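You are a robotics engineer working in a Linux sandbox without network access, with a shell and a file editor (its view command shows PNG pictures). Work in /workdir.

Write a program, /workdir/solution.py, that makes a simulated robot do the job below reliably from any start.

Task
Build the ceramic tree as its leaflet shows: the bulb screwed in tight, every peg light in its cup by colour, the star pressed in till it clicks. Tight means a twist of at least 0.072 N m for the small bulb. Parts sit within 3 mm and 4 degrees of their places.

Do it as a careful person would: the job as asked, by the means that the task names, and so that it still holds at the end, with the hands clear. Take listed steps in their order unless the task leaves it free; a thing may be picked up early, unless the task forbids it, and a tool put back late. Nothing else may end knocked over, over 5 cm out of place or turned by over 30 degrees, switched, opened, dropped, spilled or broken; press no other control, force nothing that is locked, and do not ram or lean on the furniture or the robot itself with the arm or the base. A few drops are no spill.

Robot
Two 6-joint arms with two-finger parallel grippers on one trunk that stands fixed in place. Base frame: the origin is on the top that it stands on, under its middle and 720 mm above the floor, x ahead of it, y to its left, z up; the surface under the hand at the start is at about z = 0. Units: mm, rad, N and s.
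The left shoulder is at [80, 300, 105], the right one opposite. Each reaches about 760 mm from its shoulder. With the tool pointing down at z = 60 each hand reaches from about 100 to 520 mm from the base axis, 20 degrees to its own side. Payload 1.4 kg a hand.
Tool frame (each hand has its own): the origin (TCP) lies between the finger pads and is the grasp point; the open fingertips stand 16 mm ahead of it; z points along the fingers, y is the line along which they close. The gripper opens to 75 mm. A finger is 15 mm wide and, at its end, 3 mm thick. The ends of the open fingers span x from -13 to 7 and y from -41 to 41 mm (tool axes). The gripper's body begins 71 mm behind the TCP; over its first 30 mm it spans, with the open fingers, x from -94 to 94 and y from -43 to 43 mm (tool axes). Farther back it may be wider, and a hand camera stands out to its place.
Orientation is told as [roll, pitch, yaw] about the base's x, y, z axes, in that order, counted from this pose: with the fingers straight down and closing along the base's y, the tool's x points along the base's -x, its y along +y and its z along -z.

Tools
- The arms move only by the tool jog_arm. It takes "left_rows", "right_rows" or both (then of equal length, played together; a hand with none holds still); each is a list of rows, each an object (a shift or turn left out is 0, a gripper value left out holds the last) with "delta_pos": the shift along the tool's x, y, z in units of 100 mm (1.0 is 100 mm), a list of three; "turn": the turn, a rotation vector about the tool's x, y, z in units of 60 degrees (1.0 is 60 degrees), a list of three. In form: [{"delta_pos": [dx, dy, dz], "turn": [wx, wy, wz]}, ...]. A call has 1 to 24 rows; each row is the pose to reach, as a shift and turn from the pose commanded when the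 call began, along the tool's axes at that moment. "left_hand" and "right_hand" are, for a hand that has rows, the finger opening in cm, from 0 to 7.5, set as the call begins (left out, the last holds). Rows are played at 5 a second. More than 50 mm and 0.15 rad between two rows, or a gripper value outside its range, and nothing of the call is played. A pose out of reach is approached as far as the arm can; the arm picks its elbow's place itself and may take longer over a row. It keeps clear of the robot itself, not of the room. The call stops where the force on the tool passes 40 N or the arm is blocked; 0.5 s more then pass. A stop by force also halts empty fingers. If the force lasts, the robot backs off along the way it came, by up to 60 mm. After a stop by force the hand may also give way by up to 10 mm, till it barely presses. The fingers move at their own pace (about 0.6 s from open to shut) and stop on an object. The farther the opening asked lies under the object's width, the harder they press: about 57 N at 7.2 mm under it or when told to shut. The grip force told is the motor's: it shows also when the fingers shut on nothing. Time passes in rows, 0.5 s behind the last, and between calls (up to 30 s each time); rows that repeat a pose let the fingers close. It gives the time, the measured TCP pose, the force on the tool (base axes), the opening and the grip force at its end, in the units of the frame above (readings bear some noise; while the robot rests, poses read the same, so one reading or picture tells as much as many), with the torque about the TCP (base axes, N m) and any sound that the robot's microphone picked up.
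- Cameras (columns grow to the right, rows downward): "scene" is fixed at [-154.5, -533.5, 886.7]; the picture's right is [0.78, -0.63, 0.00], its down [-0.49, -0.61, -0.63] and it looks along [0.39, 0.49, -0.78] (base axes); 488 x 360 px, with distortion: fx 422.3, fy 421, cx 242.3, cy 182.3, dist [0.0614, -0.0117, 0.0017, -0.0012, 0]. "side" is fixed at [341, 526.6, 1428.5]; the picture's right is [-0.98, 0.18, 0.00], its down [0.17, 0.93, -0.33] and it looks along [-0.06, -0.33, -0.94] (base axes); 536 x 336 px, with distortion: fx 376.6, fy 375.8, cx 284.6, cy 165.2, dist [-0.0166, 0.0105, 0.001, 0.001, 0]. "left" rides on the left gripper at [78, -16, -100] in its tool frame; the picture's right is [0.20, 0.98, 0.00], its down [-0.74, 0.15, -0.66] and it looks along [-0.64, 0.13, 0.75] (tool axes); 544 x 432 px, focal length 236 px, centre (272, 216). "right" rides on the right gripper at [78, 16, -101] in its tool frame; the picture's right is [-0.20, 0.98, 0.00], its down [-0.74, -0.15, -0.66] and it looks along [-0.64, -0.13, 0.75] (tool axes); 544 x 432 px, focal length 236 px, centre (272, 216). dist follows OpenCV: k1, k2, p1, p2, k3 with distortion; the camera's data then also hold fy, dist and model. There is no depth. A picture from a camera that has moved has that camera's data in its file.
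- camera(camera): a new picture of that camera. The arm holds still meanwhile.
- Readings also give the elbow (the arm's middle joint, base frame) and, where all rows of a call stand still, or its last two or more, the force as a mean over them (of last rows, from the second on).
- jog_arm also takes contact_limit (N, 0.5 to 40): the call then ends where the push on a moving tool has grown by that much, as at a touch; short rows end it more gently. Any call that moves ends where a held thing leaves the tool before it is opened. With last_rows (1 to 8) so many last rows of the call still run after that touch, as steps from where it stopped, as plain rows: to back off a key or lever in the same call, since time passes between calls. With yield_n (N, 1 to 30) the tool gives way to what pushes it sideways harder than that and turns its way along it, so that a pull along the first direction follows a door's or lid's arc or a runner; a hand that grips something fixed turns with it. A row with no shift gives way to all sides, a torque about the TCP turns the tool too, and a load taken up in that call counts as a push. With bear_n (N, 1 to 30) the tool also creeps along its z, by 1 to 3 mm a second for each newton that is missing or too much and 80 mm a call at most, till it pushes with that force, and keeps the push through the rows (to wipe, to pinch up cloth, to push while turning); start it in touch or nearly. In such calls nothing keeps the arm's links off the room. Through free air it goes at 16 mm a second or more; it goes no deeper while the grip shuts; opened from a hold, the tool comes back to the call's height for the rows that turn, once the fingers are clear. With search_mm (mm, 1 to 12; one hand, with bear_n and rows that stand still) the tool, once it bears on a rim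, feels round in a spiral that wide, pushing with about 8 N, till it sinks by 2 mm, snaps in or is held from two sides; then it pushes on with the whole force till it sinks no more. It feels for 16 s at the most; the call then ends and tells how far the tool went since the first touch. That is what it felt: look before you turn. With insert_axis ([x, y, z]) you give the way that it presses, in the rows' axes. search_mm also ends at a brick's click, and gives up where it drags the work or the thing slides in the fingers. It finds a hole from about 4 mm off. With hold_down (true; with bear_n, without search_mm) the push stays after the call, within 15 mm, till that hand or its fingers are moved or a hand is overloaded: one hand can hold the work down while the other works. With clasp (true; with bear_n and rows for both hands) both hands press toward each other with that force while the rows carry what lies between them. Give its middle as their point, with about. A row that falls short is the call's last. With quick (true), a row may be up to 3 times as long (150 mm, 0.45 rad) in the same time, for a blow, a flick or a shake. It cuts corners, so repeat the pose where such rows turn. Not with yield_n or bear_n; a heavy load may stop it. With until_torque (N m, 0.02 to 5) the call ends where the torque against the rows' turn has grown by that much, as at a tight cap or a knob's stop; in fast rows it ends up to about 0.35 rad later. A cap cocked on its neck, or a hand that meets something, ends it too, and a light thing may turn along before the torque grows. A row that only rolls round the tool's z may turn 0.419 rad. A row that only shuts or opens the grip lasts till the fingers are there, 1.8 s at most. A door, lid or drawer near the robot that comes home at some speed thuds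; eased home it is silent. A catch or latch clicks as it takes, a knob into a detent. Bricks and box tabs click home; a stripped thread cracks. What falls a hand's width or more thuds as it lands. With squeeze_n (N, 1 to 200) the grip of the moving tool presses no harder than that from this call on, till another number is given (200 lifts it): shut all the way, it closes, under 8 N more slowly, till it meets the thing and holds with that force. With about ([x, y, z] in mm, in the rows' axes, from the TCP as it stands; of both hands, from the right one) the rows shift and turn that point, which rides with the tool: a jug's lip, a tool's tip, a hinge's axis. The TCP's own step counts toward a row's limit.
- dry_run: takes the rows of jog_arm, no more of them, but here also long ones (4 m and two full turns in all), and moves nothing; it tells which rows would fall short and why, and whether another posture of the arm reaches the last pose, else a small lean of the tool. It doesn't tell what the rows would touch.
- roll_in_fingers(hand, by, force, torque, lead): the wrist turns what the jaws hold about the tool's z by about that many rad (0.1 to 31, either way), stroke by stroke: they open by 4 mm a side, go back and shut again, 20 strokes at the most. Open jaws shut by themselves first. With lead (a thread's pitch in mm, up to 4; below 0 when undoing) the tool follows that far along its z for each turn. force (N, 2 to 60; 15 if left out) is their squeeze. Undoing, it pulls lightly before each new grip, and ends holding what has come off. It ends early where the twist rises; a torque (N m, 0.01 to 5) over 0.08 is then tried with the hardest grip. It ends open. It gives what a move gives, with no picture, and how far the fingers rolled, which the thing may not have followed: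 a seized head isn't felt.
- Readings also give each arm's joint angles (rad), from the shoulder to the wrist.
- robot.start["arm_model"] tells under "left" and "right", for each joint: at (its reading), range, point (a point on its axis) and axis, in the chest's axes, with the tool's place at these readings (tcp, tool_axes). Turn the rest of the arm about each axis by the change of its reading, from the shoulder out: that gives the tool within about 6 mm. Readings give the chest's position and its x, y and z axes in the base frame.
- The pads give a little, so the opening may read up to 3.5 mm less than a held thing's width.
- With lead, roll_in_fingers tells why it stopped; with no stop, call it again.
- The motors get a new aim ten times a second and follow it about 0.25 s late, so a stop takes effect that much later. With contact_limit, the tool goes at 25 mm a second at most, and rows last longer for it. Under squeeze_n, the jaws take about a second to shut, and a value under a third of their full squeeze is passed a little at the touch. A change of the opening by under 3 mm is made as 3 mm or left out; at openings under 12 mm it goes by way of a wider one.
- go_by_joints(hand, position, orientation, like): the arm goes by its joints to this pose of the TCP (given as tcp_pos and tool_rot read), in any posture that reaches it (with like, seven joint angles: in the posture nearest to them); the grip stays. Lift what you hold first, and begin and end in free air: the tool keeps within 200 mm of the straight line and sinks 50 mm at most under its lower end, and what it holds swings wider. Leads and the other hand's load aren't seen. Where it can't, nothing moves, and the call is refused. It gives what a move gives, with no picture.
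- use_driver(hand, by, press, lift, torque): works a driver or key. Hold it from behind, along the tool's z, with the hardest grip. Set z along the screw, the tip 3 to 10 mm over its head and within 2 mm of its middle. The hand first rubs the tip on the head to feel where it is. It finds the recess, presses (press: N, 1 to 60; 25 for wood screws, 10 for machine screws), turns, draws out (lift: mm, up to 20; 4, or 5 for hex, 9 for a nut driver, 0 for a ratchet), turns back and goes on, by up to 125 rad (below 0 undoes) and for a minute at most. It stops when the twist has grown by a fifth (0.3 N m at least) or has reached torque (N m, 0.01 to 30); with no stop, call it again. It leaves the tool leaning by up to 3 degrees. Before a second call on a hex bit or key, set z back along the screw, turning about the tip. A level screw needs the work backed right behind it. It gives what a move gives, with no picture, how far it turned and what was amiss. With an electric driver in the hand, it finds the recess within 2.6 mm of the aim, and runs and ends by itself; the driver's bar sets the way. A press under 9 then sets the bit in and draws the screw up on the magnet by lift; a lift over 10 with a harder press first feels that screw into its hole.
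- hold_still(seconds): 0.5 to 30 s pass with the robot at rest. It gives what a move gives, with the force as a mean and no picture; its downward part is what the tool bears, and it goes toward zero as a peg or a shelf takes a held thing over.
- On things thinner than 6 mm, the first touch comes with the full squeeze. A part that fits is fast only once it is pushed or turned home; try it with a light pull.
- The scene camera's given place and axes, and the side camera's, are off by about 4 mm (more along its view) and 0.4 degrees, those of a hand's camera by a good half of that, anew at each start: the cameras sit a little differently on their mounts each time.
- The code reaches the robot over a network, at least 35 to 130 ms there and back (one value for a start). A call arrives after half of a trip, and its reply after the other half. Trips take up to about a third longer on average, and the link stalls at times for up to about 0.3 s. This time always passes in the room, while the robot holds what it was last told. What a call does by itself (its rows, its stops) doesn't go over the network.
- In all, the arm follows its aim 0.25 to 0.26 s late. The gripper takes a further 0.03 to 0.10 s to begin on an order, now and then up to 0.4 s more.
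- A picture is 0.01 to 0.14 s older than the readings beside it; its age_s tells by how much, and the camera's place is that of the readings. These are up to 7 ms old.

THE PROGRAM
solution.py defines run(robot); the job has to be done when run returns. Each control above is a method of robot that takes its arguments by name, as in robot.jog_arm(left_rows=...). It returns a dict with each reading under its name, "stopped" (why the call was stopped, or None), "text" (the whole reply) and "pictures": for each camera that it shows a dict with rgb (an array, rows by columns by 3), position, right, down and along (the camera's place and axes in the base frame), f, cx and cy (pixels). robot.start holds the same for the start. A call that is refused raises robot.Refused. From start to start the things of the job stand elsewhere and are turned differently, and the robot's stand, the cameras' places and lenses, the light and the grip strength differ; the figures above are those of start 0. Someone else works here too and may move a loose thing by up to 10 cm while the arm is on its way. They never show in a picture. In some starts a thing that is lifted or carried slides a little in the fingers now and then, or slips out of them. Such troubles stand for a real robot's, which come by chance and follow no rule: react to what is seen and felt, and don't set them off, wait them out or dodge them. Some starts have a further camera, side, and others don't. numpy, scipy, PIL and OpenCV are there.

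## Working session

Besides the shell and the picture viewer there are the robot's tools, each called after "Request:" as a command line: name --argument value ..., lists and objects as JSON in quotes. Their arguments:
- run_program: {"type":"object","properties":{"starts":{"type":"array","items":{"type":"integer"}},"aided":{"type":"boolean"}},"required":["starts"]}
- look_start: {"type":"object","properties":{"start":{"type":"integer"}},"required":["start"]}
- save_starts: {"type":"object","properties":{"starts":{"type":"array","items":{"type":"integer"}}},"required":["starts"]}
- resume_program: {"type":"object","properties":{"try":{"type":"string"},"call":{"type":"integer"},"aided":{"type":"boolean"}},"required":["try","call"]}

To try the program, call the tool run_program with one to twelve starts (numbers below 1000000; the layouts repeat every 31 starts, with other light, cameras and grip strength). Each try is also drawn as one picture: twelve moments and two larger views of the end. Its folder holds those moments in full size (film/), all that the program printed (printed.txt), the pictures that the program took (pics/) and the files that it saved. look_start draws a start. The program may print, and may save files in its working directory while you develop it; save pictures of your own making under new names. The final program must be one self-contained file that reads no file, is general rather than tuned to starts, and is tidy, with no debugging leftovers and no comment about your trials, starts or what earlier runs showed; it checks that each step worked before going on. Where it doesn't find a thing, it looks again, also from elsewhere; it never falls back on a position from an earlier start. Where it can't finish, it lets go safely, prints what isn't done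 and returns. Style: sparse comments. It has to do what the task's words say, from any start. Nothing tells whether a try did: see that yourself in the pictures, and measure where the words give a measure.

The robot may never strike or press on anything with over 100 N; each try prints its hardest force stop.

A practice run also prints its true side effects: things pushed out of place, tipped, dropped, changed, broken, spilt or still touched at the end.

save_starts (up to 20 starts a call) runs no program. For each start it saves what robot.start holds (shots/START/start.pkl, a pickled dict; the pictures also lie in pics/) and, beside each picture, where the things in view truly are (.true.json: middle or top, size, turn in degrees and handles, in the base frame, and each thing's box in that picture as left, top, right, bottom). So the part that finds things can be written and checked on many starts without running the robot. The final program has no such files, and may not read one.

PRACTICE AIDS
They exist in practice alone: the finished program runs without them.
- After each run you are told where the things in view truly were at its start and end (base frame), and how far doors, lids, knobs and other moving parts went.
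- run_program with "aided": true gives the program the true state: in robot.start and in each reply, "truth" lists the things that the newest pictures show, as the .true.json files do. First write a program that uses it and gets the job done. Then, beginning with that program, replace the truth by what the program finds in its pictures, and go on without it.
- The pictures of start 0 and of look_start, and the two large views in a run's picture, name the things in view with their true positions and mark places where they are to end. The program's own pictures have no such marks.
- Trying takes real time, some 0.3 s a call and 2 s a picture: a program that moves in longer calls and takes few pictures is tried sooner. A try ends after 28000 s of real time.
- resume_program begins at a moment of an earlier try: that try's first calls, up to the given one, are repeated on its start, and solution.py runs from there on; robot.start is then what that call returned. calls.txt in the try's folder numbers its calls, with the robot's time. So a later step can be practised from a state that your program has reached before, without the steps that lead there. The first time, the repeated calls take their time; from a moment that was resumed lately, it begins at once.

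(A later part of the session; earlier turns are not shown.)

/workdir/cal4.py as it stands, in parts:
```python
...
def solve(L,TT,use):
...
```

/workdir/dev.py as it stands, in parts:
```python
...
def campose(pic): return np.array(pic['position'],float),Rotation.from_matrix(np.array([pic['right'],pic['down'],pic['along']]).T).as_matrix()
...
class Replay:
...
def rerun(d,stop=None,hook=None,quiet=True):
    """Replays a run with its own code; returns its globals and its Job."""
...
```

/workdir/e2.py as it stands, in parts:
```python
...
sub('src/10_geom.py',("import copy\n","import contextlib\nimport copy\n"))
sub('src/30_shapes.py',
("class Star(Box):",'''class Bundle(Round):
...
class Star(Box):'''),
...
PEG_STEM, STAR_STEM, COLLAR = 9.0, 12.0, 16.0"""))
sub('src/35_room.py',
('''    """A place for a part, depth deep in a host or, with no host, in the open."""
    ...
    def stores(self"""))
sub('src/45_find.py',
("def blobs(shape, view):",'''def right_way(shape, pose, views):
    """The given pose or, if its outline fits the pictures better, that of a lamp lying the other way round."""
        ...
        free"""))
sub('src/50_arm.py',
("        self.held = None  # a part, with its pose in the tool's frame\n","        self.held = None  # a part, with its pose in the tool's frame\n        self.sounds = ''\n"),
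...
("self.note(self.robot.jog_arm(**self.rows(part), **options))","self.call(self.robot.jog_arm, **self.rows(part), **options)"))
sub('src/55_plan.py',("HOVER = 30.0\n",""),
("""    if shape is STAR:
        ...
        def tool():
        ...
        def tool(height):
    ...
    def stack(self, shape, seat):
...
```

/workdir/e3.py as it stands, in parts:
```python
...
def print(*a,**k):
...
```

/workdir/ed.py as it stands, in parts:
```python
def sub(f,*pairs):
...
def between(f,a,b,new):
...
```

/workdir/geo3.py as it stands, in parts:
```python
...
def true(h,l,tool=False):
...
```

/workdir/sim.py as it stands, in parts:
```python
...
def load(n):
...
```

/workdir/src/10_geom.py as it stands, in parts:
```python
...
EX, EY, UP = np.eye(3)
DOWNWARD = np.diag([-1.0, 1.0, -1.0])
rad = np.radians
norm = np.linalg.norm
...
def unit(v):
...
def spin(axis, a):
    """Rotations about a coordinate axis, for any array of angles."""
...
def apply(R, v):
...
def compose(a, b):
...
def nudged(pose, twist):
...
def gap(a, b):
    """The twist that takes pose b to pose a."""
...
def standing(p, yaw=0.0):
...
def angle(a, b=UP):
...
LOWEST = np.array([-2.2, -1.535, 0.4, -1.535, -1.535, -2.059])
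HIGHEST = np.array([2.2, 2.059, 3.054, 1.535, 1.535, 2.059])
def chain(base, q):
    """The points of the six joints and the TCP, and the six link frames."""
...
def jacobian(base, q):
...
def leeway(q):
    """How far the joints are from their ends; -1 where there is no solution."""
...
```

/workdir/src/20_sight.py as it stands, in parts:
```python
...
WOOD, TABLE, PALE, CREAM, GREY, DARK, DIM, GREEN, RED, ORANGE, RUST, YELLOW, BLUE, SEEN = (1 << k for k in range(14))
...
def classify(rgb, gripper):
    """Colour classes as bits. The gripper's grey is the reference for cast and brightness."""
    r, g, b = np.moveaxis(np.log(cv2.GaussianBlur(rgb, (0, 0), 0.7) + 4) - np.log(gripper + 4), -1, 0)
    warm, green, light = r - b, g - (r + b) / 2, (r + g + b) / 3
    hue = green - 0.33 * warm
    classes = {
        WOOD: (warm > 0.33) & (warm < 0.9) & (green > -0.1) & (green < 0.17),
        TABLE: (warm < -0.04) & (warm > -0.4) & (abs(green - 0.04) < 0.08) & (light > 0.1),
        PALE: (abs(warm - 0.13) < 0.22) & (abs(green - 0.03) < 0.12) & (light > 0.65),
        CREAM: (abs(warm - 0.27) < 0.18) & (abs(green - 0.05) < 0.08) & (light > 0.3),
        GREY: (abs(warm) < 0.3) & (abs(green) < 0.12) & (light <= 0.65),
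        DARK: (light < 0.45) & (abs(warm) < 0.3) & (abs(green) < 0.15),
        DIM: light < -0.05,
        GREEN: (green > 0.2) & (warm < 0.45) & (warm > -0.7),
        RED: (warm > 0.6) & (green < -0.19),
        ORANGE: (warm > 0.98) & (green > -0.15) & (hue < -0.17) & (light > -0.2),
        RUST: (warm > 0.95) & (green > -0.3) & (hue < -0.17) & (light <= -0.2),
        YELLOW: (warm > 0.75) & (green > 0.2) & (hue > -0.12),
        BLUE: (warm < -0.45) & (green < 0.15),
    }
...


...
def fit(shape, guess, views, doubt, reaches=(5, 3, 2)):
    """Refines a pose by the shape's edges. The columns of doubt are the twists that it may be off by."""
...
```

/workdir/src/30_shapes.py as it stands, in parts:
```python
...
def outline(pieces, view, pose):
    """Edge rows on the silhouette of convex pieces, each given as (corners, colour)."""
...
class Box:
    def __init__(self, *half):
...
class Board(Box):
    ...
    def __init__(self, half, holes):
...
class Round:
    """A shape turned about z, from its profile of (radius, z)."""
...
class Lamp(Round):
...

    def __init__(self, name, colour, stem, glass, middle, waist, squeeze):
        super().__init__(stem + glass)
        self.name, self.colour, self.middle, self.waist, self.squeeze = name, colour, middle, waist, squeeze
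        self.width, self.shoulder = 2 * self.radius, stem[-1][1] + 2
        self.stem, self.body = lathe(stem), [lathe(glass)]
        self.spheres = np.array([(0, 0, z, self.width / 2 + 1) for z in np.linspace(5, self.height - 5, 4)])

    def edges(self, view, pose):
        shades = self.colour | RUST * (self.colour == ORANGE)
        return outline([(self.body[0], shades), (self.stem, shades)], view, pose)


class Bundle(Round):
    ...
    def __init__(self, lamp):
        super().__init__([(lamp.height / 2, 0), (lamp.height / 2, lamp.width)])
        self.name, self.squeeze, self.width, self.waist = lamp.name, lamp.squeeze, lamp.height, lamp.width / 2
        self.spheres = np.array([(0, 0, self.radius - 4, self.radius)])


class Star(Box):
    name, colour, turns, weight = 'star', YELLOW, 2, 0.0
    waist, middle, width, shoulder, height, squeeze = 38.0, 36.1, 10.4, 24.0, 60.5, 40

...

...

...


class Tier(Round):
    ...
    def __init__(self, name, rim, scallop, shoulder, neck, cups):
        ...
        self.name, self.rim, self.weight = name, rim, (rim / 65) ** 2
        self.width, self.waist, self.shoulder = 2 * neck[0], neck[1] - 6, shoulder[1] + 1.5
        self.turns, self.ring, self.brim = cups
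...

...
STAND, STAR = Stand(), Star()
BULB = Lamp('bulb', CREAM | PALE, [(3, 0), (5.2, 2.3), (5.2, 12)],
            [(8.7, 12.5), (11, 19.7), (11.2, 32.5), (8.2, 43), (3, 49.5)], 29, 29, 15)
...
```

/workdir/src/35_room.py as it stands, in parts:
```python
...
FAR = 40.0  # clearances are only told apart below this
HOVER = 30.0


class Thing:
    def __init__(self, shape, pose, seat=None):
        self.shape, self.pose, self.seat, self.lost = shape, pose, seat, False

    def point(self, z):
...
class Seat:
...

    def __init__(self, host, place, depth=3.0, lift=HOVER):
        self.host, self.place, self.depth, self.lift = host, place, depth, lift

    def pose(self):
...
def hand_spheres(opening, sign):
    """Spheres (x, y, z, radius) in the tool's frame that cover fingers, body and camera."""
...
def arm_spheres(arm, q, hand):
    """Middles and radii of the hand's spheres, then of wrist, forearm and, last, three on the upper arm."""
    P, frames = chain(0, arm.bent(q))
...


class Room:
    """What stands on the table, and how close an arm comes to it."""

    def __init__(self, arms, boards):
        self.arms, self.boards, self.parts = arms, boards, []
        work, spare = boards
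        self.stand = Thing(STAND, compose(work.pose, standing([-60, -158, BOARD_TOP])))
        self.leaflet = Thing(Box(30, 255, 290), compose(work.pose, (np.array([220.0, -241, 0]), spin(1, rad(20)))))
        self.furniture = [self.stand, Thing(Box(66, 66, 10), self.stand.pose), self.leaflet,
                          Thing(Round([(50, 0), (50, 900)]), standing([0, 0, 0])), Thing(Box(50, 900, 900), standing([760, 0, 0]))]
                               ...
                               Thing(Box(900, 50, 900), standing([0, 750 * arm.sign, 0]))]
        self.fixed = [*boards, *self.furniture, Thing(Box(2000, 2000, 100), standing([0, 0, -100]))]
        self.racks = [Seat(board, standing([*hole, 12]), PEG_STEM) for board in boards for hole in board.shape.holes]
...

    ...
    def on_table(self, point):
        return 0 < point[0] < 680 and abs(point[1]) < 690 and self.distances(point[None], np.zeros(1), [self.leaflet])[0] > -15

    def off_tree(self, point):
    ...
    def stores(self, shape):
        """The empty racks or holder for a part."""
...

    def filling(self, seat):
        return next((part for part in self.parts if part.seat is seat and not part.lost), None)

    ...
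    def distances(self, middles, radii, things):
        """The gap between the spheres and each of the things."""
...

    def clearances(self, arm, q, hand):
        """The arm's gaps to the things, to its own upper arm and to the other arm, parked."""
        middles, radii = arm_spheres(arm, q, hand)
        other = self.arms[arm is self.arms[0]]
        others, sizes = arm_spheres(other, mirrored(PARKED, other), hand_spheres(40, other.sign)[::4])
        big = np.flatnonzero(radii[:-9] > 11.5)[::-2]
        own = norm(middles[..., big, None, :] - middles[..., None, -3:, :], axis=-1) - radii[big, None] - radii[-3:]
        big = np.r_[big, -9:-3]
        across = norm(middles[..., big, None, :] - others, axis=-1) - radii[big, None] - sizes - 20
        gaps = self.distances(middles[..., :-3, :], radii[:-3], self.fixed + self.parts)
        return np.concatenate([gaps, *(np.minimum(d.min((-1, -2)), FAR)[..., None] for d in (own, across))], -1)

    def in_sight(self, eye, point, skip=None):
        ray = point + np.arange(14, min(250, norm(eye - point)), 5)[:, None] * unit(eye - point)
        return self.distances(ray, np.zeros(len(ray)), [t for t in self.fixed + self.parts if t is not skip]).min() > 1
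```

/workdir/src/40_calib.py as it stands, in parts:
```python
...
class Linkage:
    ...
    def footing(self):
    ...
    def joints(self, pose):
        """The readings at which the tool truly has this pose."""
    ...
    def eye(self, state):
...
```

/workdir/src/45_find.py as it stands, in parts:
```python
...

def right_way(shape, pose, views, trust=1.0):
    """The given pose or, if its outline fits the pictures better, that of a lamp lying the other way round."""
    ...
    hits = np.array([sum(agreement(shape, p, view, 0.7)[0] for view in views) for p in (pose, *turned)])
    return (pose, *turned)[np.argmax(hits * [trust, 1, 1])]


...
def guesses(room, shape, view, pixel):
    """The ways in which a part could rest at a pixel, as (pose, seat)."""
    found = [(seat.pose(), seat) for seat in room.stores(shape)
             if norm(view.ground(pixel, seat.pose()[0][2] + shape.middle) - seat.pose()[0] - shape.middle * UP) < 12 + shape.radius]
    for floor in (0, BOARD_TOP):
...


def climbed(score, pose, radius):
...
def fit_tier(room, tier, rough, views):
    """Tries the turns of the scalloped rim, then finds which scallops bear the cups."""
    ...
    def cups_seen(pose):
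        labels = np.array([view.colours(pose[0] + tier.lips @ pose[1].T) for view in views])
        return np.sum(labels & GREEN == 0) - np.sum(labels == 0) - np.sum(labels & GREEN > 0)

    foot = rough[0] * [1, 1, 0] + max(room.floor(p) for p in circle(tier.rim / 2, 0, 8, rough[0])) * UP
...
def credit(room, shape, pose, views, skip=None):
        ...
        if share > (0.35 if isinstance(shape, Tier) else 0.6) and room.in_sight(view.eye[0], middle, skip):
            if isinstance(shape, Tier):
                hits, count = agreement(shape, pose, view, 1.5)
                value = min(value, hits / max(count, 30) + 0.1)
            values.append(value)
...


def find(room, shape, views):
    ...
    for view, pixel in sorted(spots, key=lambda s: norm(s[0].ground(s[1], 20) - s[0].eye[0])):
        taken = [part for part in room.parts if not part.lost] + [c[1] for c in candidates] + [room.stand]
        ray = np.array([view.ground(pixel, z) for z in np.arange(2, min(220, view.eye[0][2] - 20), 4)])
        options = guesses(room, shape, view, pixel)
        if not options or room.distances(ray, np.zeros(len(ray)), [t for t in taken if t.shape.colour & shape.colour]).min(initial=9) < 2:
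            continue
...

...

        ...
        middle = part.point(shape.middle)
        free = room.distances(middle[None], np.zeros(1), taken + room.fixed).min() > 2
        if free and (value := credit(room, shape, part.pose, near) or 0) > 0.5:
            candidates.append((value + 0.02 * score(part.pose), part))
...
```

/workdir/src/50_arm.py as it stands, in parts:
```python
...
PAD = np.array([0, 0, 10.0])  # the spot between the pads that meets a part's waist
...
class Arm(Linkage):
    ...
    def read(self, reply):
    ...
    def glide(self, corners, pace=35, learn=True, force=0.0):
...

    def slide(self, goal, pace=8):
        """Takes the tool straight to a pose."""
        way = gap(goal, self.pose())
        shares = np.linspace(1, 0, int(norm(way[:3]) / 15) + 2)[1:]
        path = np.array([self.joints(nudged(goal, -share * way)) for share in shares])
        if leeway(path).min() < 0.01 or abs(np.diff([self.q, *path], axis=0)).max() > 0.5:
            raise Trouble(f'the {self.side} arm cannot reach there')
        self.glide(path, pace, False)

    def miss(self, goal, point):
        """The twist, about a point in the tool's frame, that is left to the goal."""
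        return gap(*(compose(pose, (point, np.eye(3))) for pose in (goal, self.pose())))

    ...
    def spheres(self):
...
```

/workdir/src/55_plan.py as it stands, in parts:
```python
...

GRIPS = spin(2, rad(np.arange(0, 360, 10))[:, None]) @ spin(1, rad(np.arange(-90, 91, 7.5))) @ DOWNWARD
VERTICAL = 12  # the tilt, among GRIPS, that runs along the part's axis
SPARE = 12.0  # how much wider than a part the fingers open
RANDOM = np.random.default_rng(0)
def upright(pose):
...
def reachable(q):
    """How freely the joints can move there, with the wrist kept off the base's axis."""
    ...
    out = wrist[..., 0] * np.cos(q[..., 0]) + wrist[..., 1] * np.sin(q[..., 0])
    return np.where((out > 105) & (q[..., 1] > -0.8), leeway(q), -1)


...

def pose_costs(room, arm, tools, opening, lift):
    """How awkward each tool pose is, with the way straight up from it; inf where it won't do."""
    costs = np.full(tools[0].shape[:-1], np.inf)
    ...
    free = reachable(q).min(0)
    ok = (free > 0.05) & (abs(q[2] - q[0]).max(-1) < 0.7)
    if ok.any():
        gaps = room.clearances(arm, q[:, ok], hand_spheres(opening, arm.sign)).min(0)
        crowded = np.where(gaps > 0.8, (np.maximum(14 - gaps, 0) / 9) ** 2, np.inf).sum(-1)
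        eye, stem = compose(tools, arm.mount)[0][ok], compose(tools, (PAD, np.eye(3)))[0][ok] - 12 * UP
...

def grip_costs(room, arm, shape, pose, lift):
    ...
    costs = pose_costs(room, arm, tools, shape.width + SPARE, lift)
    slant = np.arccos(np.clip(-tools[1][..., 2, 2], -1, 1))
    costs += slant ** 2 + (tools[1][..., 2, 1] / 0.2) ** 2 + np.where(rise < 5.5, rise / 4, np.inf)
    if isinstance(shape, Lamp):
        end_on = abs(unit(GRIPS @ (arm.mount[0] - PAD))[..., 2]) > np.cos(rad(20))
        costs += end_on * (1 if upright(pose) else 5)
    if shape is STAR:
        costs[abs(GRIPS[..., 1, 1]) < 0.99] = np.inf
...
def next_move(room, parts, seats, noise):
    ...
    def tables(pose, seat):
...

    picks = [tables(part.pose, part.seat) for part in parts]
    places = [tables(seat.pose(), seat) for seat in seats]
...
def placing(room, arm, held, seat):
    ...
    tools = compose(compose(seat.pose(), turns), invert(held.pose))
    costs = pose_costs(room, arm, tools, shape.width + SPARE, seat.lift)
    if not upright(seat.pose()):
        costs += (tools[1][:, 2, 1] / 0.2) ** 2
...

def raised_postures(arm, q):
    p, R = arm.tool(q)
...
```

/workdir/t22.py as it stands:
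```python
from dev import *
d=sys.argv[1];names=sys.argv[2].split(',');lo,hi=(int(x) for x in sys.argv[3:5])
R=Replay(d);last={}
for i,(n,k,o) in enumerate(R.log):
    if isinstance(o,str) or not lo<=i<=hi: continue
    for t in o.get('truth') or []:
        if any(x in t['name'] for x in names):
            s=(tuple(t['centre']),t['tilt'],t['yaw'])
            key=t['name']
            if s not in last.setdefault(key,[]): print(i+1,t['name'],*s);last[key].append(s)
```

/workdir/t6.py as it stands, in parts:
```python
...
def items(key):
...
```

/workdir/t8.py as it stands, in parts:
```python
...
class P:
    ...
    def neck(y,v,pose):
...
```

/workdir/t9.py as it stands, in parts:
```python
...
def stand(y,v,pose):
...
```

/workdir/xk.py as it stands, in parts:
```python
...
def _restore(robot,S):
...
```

View /workdir/v/a.png

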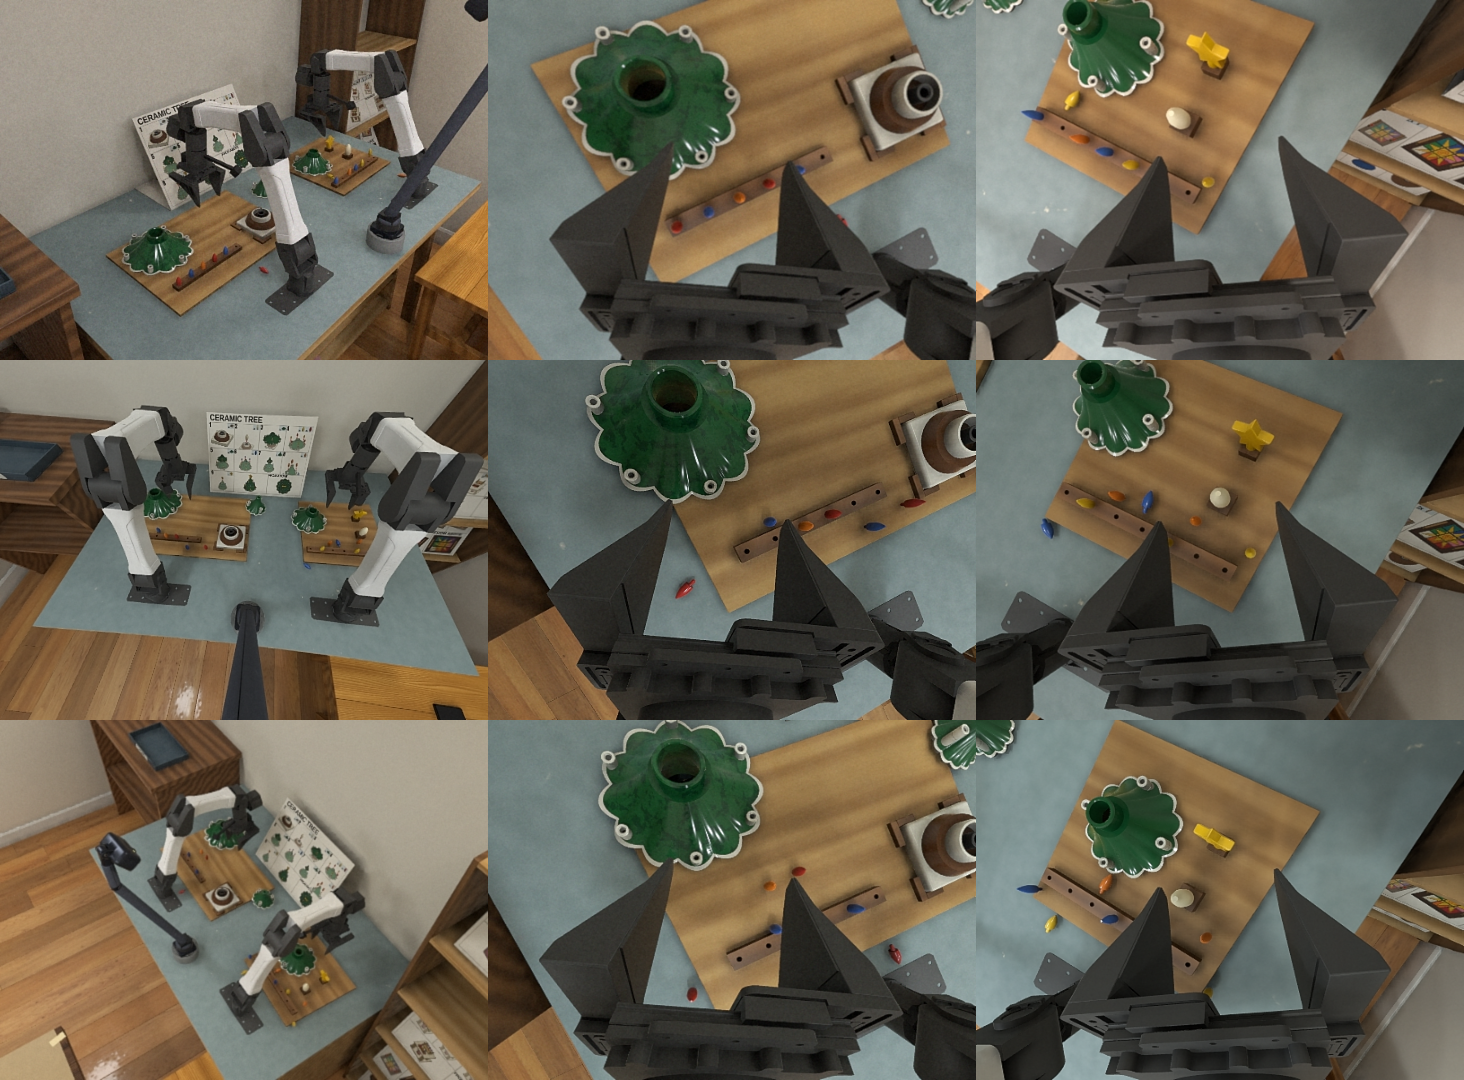

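```bash
cd /workdir && cat > t35.py <<'E'
from dev import *
G=globals();exec(open('xk.py').read().split('CK={}')[0],G)
boxes=eval(sys.argv[1]);ims=[]
for n in sys.argv[2:]:
    d,S=pickle.load(open(f'states/{n}.pkl','rb'));R=Replay(d);j=_restore(R,S);w=j.room.boards[0].pose;p=R.start['pictures']['scene'];eye=campose(p)
    im=cv2.resize(p['rgb'][...,::-1],None,fx=1.6,fy=1.6).copy();im=cv2.convertScaleAbs(im,alpha=1.3)
    for lo,hi in boxes:
        C=np.array(list(itertools.product(*zip(lo,hi))),float)
        for a,b in itertools.combinations(C,2):
            if (a!=b).sum()==1:
                c=(w[0]+np.linspace(a,b,40)@w[1].T-eye[0])@eye[1];c=c[(c[:,2]>50)&(abs(c[:,:2]/c[:,2:]).max(1)<.8)]
                if len(c)>1: u=cv2.projectPoints(c,np.zeros(3),np.zeros(3),np.array([[p['f'],0,p['cx']],[0,p.get('fy',p['f']),p['cy']],[0,0,1.]]),np.array(p.get('dist',[0]*5),float))[0][:,0];cv2.polylines(im,[(u*1.6).astype('i4')],False,(0,255,255),1)
    ims.append(cv2.resize(im,(780,576)))
cv2.imwrite('v/a.png',np.vstack([np.hstack(ims[i:i+2]) for i in range(0,len(ims),2)]))
E
python3 t35.py "[((-420,-865,0),(395,392,0)),((-100,400,0),(395,800,250)),((-100,-1200,0),(395,-900,700))]" 11 36 48 9
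```

```text
(no output)
```

View /workdir/v/a.png

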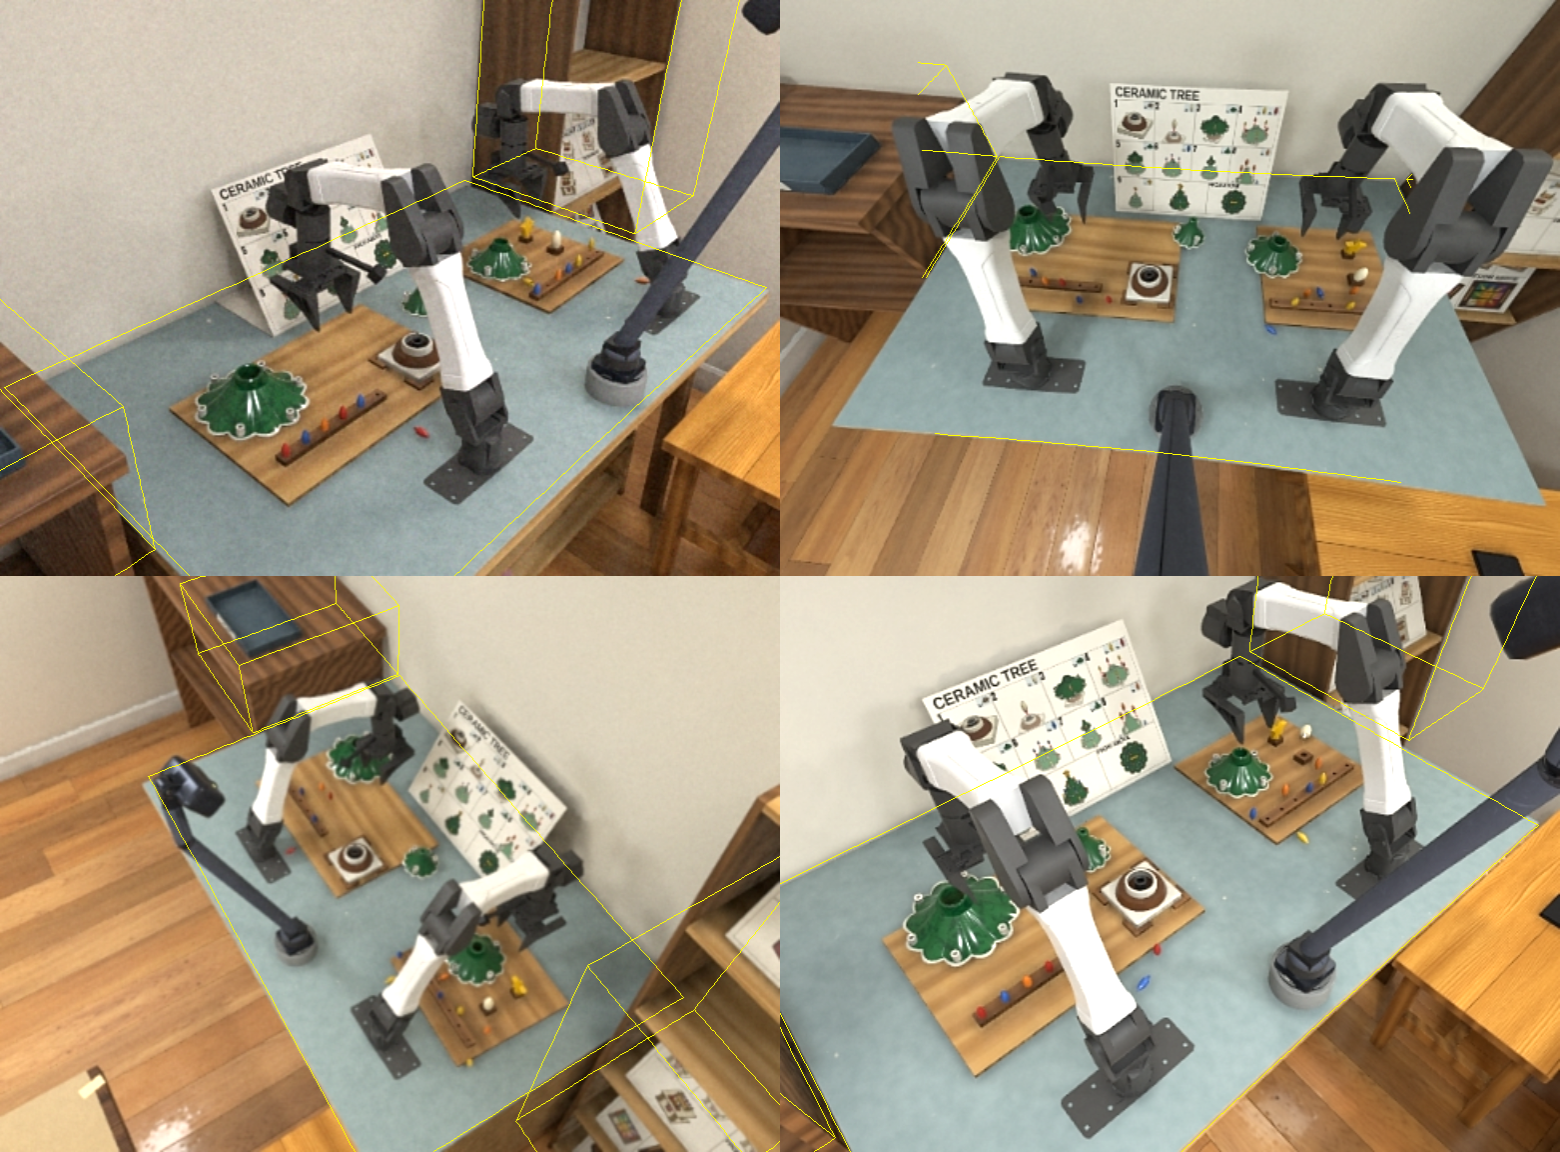

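```bash
cd /workdir && python3 t22.py runs/018_start49 bulb 50 84; python3 - <<'E'
from dev import *
for n,lo,hi,h in((49,53,67,'right'),(31,53,71,'right')):
    R=Replay(f'runs/018_start{n}')
    for i in range(lo,hi):
        m,k,o=R.log[i]
        print(n,i+1,m,k.get(h+'_hand',''),o.get(h+'_tcp_pos',''),o.get(h+'_width',''),o.get(h+'_finger_force',''),o.get(h+'_wrist_force',''),o.get('heard',''))
E
python3 t23.py runs/018_start49 1.5 170,100,400,330 56 67 84 89; cp v/a.png v/b.png;  python3 t23.py runs/018_start31 1.5 170,100,400,330 56 71 76 89; python3 -c "
import cv2,numpy as np
cv2.imwrite('v/a.png',np.vstack([cv2.imread('v/b.png'),cv2.imread('v/a.png')]))"
```

```text
49 54 jog_arm  [320.2, -364.3, 190.4] 61.9 0.0 [-3.5, 2.0, -3.5] 
49 55 jog_arm  [382.9, -331.1, 61.3] 61.9 0.1 [-1.9, 0.6, -1.0] 
49 56 camera      
49 57 jog_arm  [381.5, -330.6, 44.4] 61.9 0.0 [-1.6, 0.0, -1.0] 
49 58 jog_arm  [382.1, -330.9, 32.4] 61.9 0.0 [-2.0, 0.8, -0.4] 
49 59 jog_arm 0.0 [381.9, -330.8, 32.8] 33.1 4.8 [-2.5, 1.3, 0.7] 
49 60 jog_arm  [382.4, -330.4, 60.4] 32.7 14.5 [0.3, 0.7, -0.7] 
49 61 jog_arm  [398.9, -185.4, 133.1] 32.7 14.2 [0.5, 0.8, -0.5] 
49 62 jog_arm  [343.6, -37.5, 54.3] 32.7 14.1 [-0.7, -0.3, 0.8] 
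49 63 jog_arm  [342.5, -38.5, 29.1] 32.7 14.2 [-2.1, -1.5, 0.1] 
49 64 jog_arm  [342.6, -39.1, 23.8] 23.2 11.6 [-1.0, -1.6, 0.4] 
49 65 go_by_joints  [342.1, -39.0, 23.8] 23.2 11.4 [-2.8, -2.6, 0.6] 
49 66 jog_arm  [342.9, -39.0, 44.9] 23.2 11.0 [3.6, 2.2, -0.1] 
49 67 jog_arm  [190.7, -43.4, 52.4] 23.2 11.0 [-0.3, 0.7, -1.2] 
31 54 jog_arm  [393.0, -417.9, 61.4] 62.0 0.1 [-0.4, 0.5, -0.8] 
31 55 camera      
31 56 jog_arm  [393.2, -416.0, 44.5] 62.0 0.1 [-0.4, -0.7, 0.3] 
31 57 jog_arm  [395.9, -416.6, 34.4] 62.0 0.1 [0.1, -0.3, 0.7] 
31 58 jog_arm  [393.4, -416.3, 31.4] 62.0 0.0 [-2.5, 0.4, -0.8] 
31 59 jog_arm  [394.0, -416.2, 31.2] 62.0 0.0 [-2.4, 1.0, -1.0] 
31 60 jog_arm 0.0 [394.1, -416.4, 31.2] 44.5 16.6 [-2.6, 1.8, 0.8] 
31 61 jog_arm  [393.4, -416.4, 57.5] 44.5 16.0 [0.0, -0.5, -0.6] 
31 62 jog_arm  [397.4, -418.4, 107.7] 44.5 15.7 [-0.2, 0.2, 0.2] 
31 63 jog_arm  [414.9, -243.8, 131.0] 44.5 16.2 [-5.5, -0.3, -4.2] 
31 64 jog_arm  [350.7, -77.2, 51.2] 44.5 16.4 [-2.5, -2.1, -0.8] 
31 65 jog_arm  [352.4, -76.7, 27.4] 44.5 15.6 [-0.5, 0.0, -0.4] 
31 66 jog_arm  [351.7, -77.8, 20.3] 44.5 16.4 [1.8, 2.6, 0.8] 
31 67 jog_arm  [351.7, -77.6, 20.5] 44.5 15.1 [0.4, 0.8, -0.7] 
31 68 jog_arm  [353.1, -77.5, 20.7] 44.5 16.0 [2.5, 1.6, -0.1] 
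31 69 jog_arm 5.65 [353.1, -77.4, 20.5] 56.5 0.1 [1.9, 1.0, 1.2] 
31 70 jog_arm  [353.5, -77.4, 47.3] 56.5 0.0 [3.0, 3.5, -0.2] 
31 71 camera      
```

View /workdir/v/a.png

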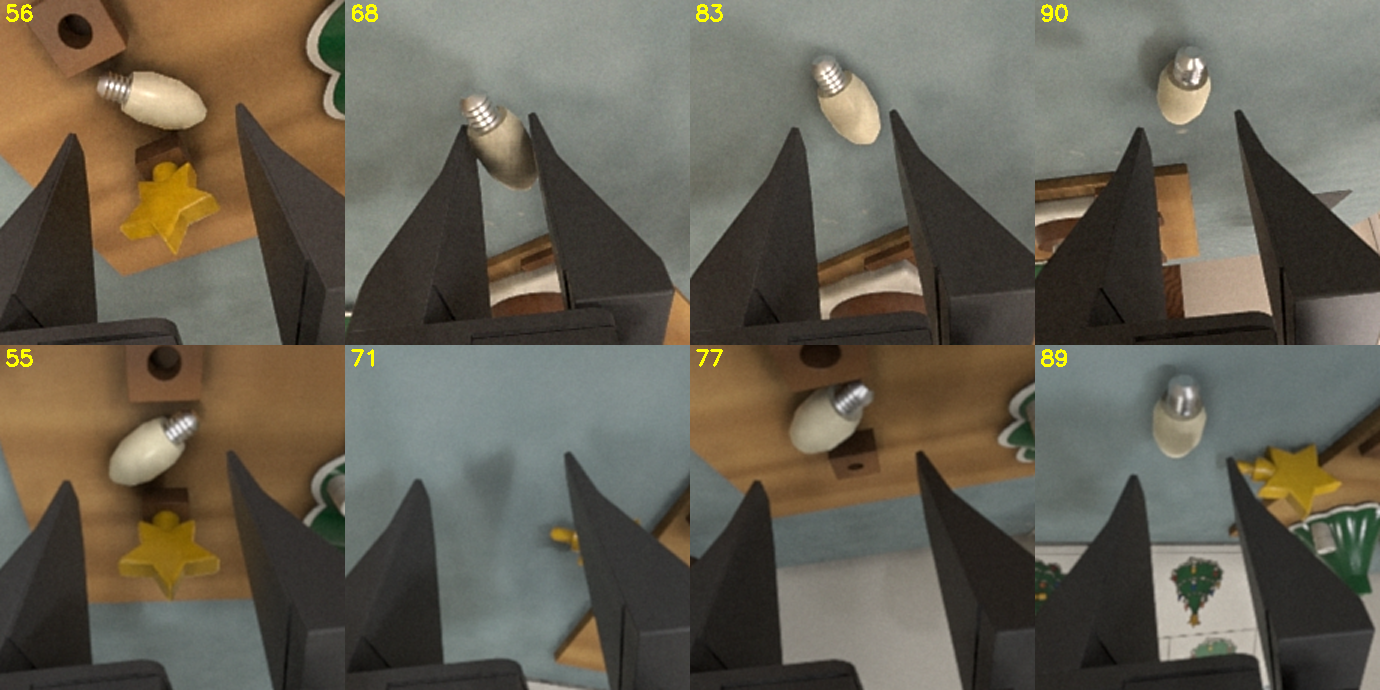

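```bash
cd /workdir && cp -r src src_018 && python3 - <<'E'
import json,glob,collections
C=collections.Counter()
for d in glob.glob('shots/*'):
    T={}
    for f in glob.glob(d+'/pics/*.true.json'):
        for o in json.load(open(f))['things']:
            if 'star' in o['name'] or 'tier' in o['name']: T[o['name']]=(o['tilt']>20,)
    for k,v in T.items(): C[k,v]+=1
print(len(glob.glob('shots/*')),C)
E
cat ed.py; python3 - <<'E'
from ed import *
sub('src/20_sight.py',
("    hue = green - 0.33 * warm\n","    hue, yellow = green - 0.33 * warm, g - b\n"),
("        CREAM: (abs(warm - 0.27) < 0.18) & (abs(green - 0.05) < 0.08) & (light > 0.3),\n",
 "        CREAM: (abs(yellow - 0.16) < 0.11) & (green + 0.2 * yellow > 0.048) & (abs(green - 0.075) < 0.05) & (light > -0.2),\n"))
sub('src/30_shapes.py',
("""    def __init__(self, name, colour, stem, glass, middle, waist, squeeze):
        super().__init__(stem + glass)
        self.name, self.colour, self.middle, self.waist, self.squeeze = name, colour, middle, waist, squeeze
""","""    def __init__(self, name, colour, stem, glass, middle, waist, squeeze):
        super().__init__(stem + glass)
        self.name, self.colour, self.middle, self.waist, self.squeeze = name, colour, middle, waist, squeeze
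        self.shades = colour | RUST * (colour == ORANGE)
        self.stem_shades = PALE | GREY if colour == CREAM else self.shades
"""),
("""        shades = self.colour | RUST * (self.colour == ORANGE)
        return outline([(self.body[0], shades), (self.stem, shades)], view, pose)""",
"""        return outline([(self.body[0], self.shades), (self.stem, self.stem_shades)], view, pose)"""),
("BULB = Lamp('bulb', CREAM | PALE,","BULB = Lamp('bulb', CREAM,"))
E
cat > t36.py <<'E'
"""Re-measures recorded in-hand views with the current source."""
from dev import *
import dev
def collect(d):
    L=[]
    def hook(G):
        f=G['Job'].measure_held
        def g(s,arm,v):
            l=dict(call=s.robot.i,base=arm.base,mount=arm.mount,errors=arm.errors.copy(),grey=arm.grey,opening=arm.width,side=arm.side,rgb=v.rgb.astype('u1'),f=v.f,state=v.state,name=arm.held.shape.name,was=arm.held.pose);f(s,arm,v);l['now']=arm.held.pose;L.append(l)
        G['Job'].measure_held=g
    rerun(d,None,hook);pickle.dump(L,open(d+'/held.pkl','wb'))
if __name__=='__main__':
    for d in sys.argv[1:]: collect(d)
E
(python3 t36.py runs/018_start{9,26,31,47} & python3 t36.py runs/018_start{36,48,49,11}; wait) 2>&1 | tail; ls -la runs/018_*/held.pkl
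```

```text
40 Counter({('large tree tier', (False,)): 40, ('medium tree tier', (False,)): 40, ('small tree tier', (False,)): 40, ('yellow star', (False,)): 24})
def sub(f,*pairs):
    f='/workdir/'+f;s=open(f).read()
    for a,b in pairs:
        assert a in s,(f,a)
        s=s.replace(a,b)
    open(f,'w').write(s)
def between(f,a,b,new):
    f='/workdir/'+f;s=open(f).read();i=s.index(a);j=s.index(b,i) if b else len(s);open(f,'w').write(s[:i]+new+s[j:])
Still running in the background as job /tmp/bash_jobs.1000/f723fa3a0774 (pid 6619).
```

```bash
cd /workdir && python3 - <<'E'
from ed import *
# ---- room
sub('src/35_room.py',
("""        self.shape, self.pose, self.seat, self.lost = shape, pose, seat, False
""","""        self.shape, self.pose, self.seat = shape, pose, seat
        self.lost = self.sure = False  # not where it was; seen well enough to be gripped
        self.snags = np.zeros((2, *GRIPS.shape[:2]))  # by arm and grip, a cost for those that failed on it
"""),
("""    def __init__(self, host, place, depth=3.0, lift=HOVER):
        self.host, self.place, self.depth, self.lift = host, place, depth, lift
""","""    def __init__(self, host, place, depth=3.0, lift=HOVER):
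        self.host, self.place, self.depth, self.lift = host, place, depth, lift
"""),
("HOVER = 30.0\n","""HOVER = 30.0
GRIPS = spin(2, rad(np.arange(0, 360, 10))[:, None]) @ spin(1, rad(np.arange(-90, 91, 7.5))) @ DOWNWARD
VERTICAL = 12  # the tilt, among GRIPS, that runs along the part's axis
"""),
('''    """Middles and radii of the hand's spheres, then of wrist, forearm and, last, three on the upper arm."""''',
 '''    """Middles and radii of the hand's spheres, then of wrist, forearm and, last, three on the upper arm."""'''),
("""class Room:
""","""def own_gap(arm, q):
    \"\"\"How far the hand keeps from where the robot stops it short of its arm's foot and upper arm.\"\"\"
    P, frames = chain(0, q)
    hand = np.array([(-8, 0, 3, 35), (-26, 0, -59, 59), (-63, 0, -70, 56), (85, -18 * arm.sign, -109, 27), (-47, 0, -149, 40)])
    middles = P[6][..., None, None, :] + apply(frames[5][..., None, None, :, :], hand[:, None, :3])
    foot = np.array([(6, y, -68) for y in (-80, -40, 0, 40, 80)])
    upper = P[1][..., None, None, :] + apply(frames[1][..., None, None, :, :], np.outer(range(4), (-5, 0, 39)))
    gaps = np.concatenate([norm(middles - foot, axis=-1) - 25, norm(middles - upper, axis=-1) - 38], -1)
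    return (gaps - hand[:, 3:]).min((-1, -2)) - 10


class Room:
"""),
("""        self.arms, self.boards, self.parts = arms, boards, []
""","""        self.arms, self.boards, self.parts = arms, boards, []
        self.built = {}  # the seats on the tree, and the shape that each takes
        self.mirages = []  # places where a close look showed no part after all
"""),
)
between('src/35_room.py',"        self.furniture = [self.stand","        self.fixed =","""        self.table = Thing(Box(407, 628, 100), compose(work.pose, standing([-12, -236, -100])))
        self.furniture = [self.stand, Thing(Box(66, 66, 10), self.stand.pose), self.leaflet,
                          Thing(Round([(50, 0), (50, 900)]), standing([0, 0, 0]))]
        racks_and_holders = [(work, (-85, 70), (12, 112, 21)), (spare, (-100, 5), (12, 132, 21)),
                             (spare, (-20, -70), (14, 14, 24.5)), (spare, (60, -70), (10, 10, 24))]
        walls_and_cupboards = [(work, (445, -240), (50, 900, 900)), (work, (180, 580), (300, 200, 230)),
                               (work, (170, -1100), (300, 200, 900))]
        for board, middle, half in racks_and_holders + walls_and_cupboards:
            self.furniture.append(Thing(Box(*half), compose(board.pose, standing([*middle, 0]))))
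        for arm in arms:
            foot = standing(arm.footing()[0] * [1, 1, 0])
            self.furniture += [Thing(Box(37, 101, 20), foot), Thing(Round([(45, 0), (45, 150)]), foot)]
""")
sub('src/35_room.py',
("Thing(Box(2000, 2000, 100), standing([0, 0, -100]))]","self.table]"),
("""        return 0 < point[0] < 680 and abs(point[1]) < 690 and self.distances(point[None], np.zeros(1), [self.leaflet])[0] > -15
""","""        beneath = point * [1, 1, 0] - 100 * UP
        return self.gap_at(beneath, [self.table]) < -12 and self.gap_at(point, [self.leaflet]) > -15
"""),
("""    def clearances(self, arm, q, hand):
        \"\"\"The arm's gaps to the things, to its own upper arm and to the other arm, parked.\"\"\"
""","""    def gap_at(self, points, things):
        points = np.reshape(points, (-1, 3))
        return self.distances(points, np.zeros(len(points)), things).min(initial=FAR)

    def clearances(self, arm, q, hand):
        \"\"\"The arm's gaps to the things, to itself and to the other arm, parked.\"\"\"
"""),
("""        big = np.flatnonzero(radii[:-9] > 11.5)[::-2]
        own = norm(middles[..., big, None, :] - middles[..., None, -3:, :], axis=-1) - radii[big, None] - radii[-3:]
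        big = np.r_[big, -9:-3]
""","""        big = np.r_[np.flatnonzero(radii[:-9] > 11.5)[::-2], -9:-3]
"""),
("""        return np.concatenate([gaps, *(np.minimum(d.min((-1, -2)), FAR)[..., None] for d in (own, across))], -1)
""","""        return np.concatenate([gaps, np.minimum(np.stack([own_gap(arm, q), across.min((-1, -2))], -1), FAR)], -1)
"""),
("""        return self.distances(ray, np.zeros(len(ray)), [t for t in self.fixed + self.parts if t is not skip]).min() > 1
""","""        return self.gap_at(ray, [thing for thing in self.fixed + self.parts if thing is not skip]) > 1
"""),
("""    def filling(self, seat):""","""    def empty_seats(self, shape):
        return [seat for seat, wanted in self.built.items() if wanted is shape and self.filling(seat) is None]

    def filling(self, seat):"""),
)
# ---- arm
between('src/50_arm.py',"    def slide(self, goal, pace=8):","    def miss(","""    def slide(self, goal, pace=8):
        \"\"\"Takes the tool straight to a pose, or as near as the joints allow.\"\"\"
        way, path, weights = gap(goal, self.pose()), [self.q], np.array([1, 1, 1, 60, 60, 60])
        for share in np.linspace(1, 0, int(norm(way * weights) / 15) + 2)[1:]:
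            q = path[-1]
            for _ in range(8):
                J, miss = weights[:, None] * jacobian(self.base, q), gap(nudged(goal, -share * way), self.tool(q))
                q = np.clip(q + np.linalg.solve(J.T @ J + 30 * np.eye(6), J.T @ (weights * miss)), LOWEST + 0.03, HIGHEST - 0.03)
            path.append(q)
        self.glide(path[1:], pace, False)

""")
# ---- plan
sub('src/55_plan.py',
("""GRIPS = spin(2, rad(np.arange(0, 360, 10))[:, None]) @ spin(1, rad(np.arange(-90, 91, 7.5))) @ DOWNWARD
VERTICAL = 12  # the tilt, among GRIPS, that runs along the part's axis
""",""),
("""    \"\"\"How freely the joints can move there, with the wrist kept off the base's axis.\"\"\"""",
 """    \"\"\"How freely the joints can move there, with the elbow bent and the wrist kept off the base's axis.\"\"\""""),
("np.where((out > 105) & (q[..., 1] > -0.8), leeway(q), -1)","np.where((out > 105) & (q[..., 1] > -0.8), np.minimum(leeway(q), 0.7 * (q[..., 2] - 0.5)), -1)"),
("""def pose_costs(room, arm, tools, opening, lift):
    \"\"\"How awkward each tool pose is, with the way straight up from it; inf where it won't do.\"\"\"""",
"""def pose_costs(room, arm, tools, opening, lift, margin=1.0):
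    \"\"\"How awkward each tool pose is, with the way straight up from it; inf where it won't do.\"\"\""""),
("ok = (free > 0.05) &","ok = (free > 0.02 + 0.04 * margin) &"),
("np.where(gaps > 0.8,","np.where(gaps > 1.8 * margin - 1,"),
("""    slant = np.arccos""","""    ok, waist = np.isfinite(costs), pose[0] + shape.waist * pose[1][:, 2]
    shut = hand_spheres(shape.narrowest, arm.sign)
    others = [thing for thing in room.parts + room.furniture if room.gap_at(waist, [thing]) > 0]
    caught = room.distances(tools[0][ok][:, None] + apply(tools[1][ok][:, None], shut[:, :3]), shut[:, 3], others)
    costs[ok] += np.where(caught.min(-1) > 0.8, 0, np.inf)
    slant = np.arccos"""),
("""        end_on = abs(unit(GRIPS @ (arm.mount[0] - PAD))[..., 2]) > np.cos(rad(20))
        costs += end_on * (1 if upright(pose) else 5)
""","""        off_axis = np.arccos(abs(unit(GRIPS @ (arm.mount[0] - PAD))[..., 2]))
        costs += (off_axis < rad(20)) if upright(pose) else np.maximum(rad(35) - off_axis, 0) / rad(3)
"""),
("picks = [tables(part.pose, part.seat) for part in parts]","picks = [tables(part.pose, part.seat) + part.snags for part in parts]"),
("costs = pose_costs(room, arm, tools, shape.width + SPARE, seat.lift)\n    if not upright(seat","costs = pose_costs(room, arm, tools, max(shape.width, arm.width) + SPARE, seat.lift, 0)\n    if not upright(seat"),
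("""def raised_postures(""","""def vantages(room, point, size):
    \"\"\"An arm and up to two of its postures that show a spot from close above.\"\"\"
    R = GRIPS[::2, VERTICAL - 6:VERTICAL + 7:2].reshape(-1, 3, 3)
    tools, options = (point - R @ [20, 0, 100 + size / 2], R), []
    for arm in room.arms:
        q, eyes = arm.joints(tools), compose(tools, arm.mount)[0]
        for k in np.flatnonzero(reachable(q) > 0.08):
            options.append((angle(unit(eyes[k] - point)) + 0.1 * norm(q[k] - arm.q), arm, q[k], eyes[k]))
    chosen = []
    for _, arm, q, eye in sorted(options, key=lambda option: option[0]):
        if len(chosen) < 2 and all(arm is first and norm(eye - other) > 70 for first, _, other in chosen):
            others = [thing for thing in room.fixed + room.parts if room.gap_at(point, [thing]) > 0]
            if room.gap_at(np.linspace(point, eye, 30)[2:], others) > 4 and room.clearances(arm, q, arm.spheres()).min() > 12:
                chosen.append((arm, q, eye))
    return [(arm, q) for arm, q, _ in chosen]


def raised_postures("""),
)
sub('src/30_shapes.py',
("self.width, self.shoulder = 2 * self.radius, stem[-1][1] + 2","self.width = self.narrowest = 2 * self.radius\n        self.shoulder = stem[-1][1] + 2"),
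("self.name, self.squeeze, self.width, self.waist = lamp.name, lamp.squeeze, lamp.height, lamp.width / 2","self.name, self.squeeze = lamp.name, lamp.squeeze\n        self.width, self.narrowest, self.waist = lamp.height, lamp.width, lamp.width / 2"),
("waist, middle, width, shoulder, height, squeeze = 38.0, 36.1, 10.4, 24.0, 60.5, 40","waist, middle, width, narrowest, shoulder, height, squeeze = 38.0, 36.1, 10.4, 10.4, 24.0, 60.5, 40"),
("self.width, self.waist, self.shoulder = 2 * neck[0], neck[1] - 6, shoulder[1] + 1.5","self.width = self.narrowest = 2 * neck[0]\n        self.waist, self.shoulder = neck[1] - 6, shoulder[1] + 1.5"),
)
# ---- find
sub('src/45_find.py',
("def right_way(shape, pose, views, trust=1.0):","def right_way(shape, pose, views):"),
("np.argmax(hits * [trust, 1, 1])","hits.argmax()"),
("for seat in room.stores(shape)\n","for seat in room.stores(shape) + room.empty_seats(shape)\n"),
("""        return np.sum(labels & GREEN == 0) - np.sum(labels == 0) - np.sum(labels & GREEN > 0)
""","""        return np.sum(np.where(labels & (GREEN | TABLE | WOOD), -1, labels & (PALE | GREY) > 0))
"""),
("""        if not options or room.distances(ray, np.zeros(len(ray)), [t for t in taken if t.shape.colour & shape.colour]).min(initial=9) < 2:""",
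 """        if not options or room.gap_at(ray, [thing for thing in taken if thing.shape.colour & shape.colour]) < 2:"""),
("""            if isinstance(shape, Tier):
                pose = fit_tier(room, shape, climbed(score, pose, shape.radius), near)
            elif not seat:""","""            if isinstance(shape, Tier) and seat:
                pose = fit(shape, pose, near, np.diag([1.5, 1.5, 1, 0.01, 0.01, 0.06]))
            elif isinstance(shape, Tier):
                pose = fit_tier(room, shape, climbed(score, pose, shape.radius), near)
            elif not seat:"""),
("""        free = room.distances(middle[None], np.zeros(1), taken + room.fixed).min() > 2
""","""        free = part.seat or room.gap_at(middle, taken + room.fixed) > 2
        free = free and all(norm(middle - spot) > 20 for spot in room.mirages)
"""),
("        taken = [part for part in room.parts if not part.lost] + [c[1] for c in candidates] + [room.stand]\n","        taken = [part for part in room.parts if not part.lost] + [part for _, part in candidates]\n"),
)
E
cat /tmp/bash_jobs.1000/f723fa3a0774/stdout | tail -12; ls runs/018_*/held.pkl
```

```text
40 Counter({('large tree tier', (False,)): 40, ('medium tree tier', (False,)): 40, ('small tree tier', (False,)): 40, ('yellow star', (False,)): 24})
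def sub(f,*pairs):
    f='/workdir/'+f;s=open(f).read()
    for a,b in pairs:
        assert a in s,(f,a)
        s=s.replace(a,b)
    open(f,'w').write(s)
def between(f,a,b,new):
    f='/workdir/'+f;s=open(f).read();i=s.index(a);j=s.index(b,i) if b else len(s);open(f,'w').write(s[:i]+new+s[j:])
runs/018_start26/held.pkl
runs/018_start36/held.pkl
runs/018_start48/held.pkl
runs/018_start49/held.pkl
runs/018_start9/held.pkl
```

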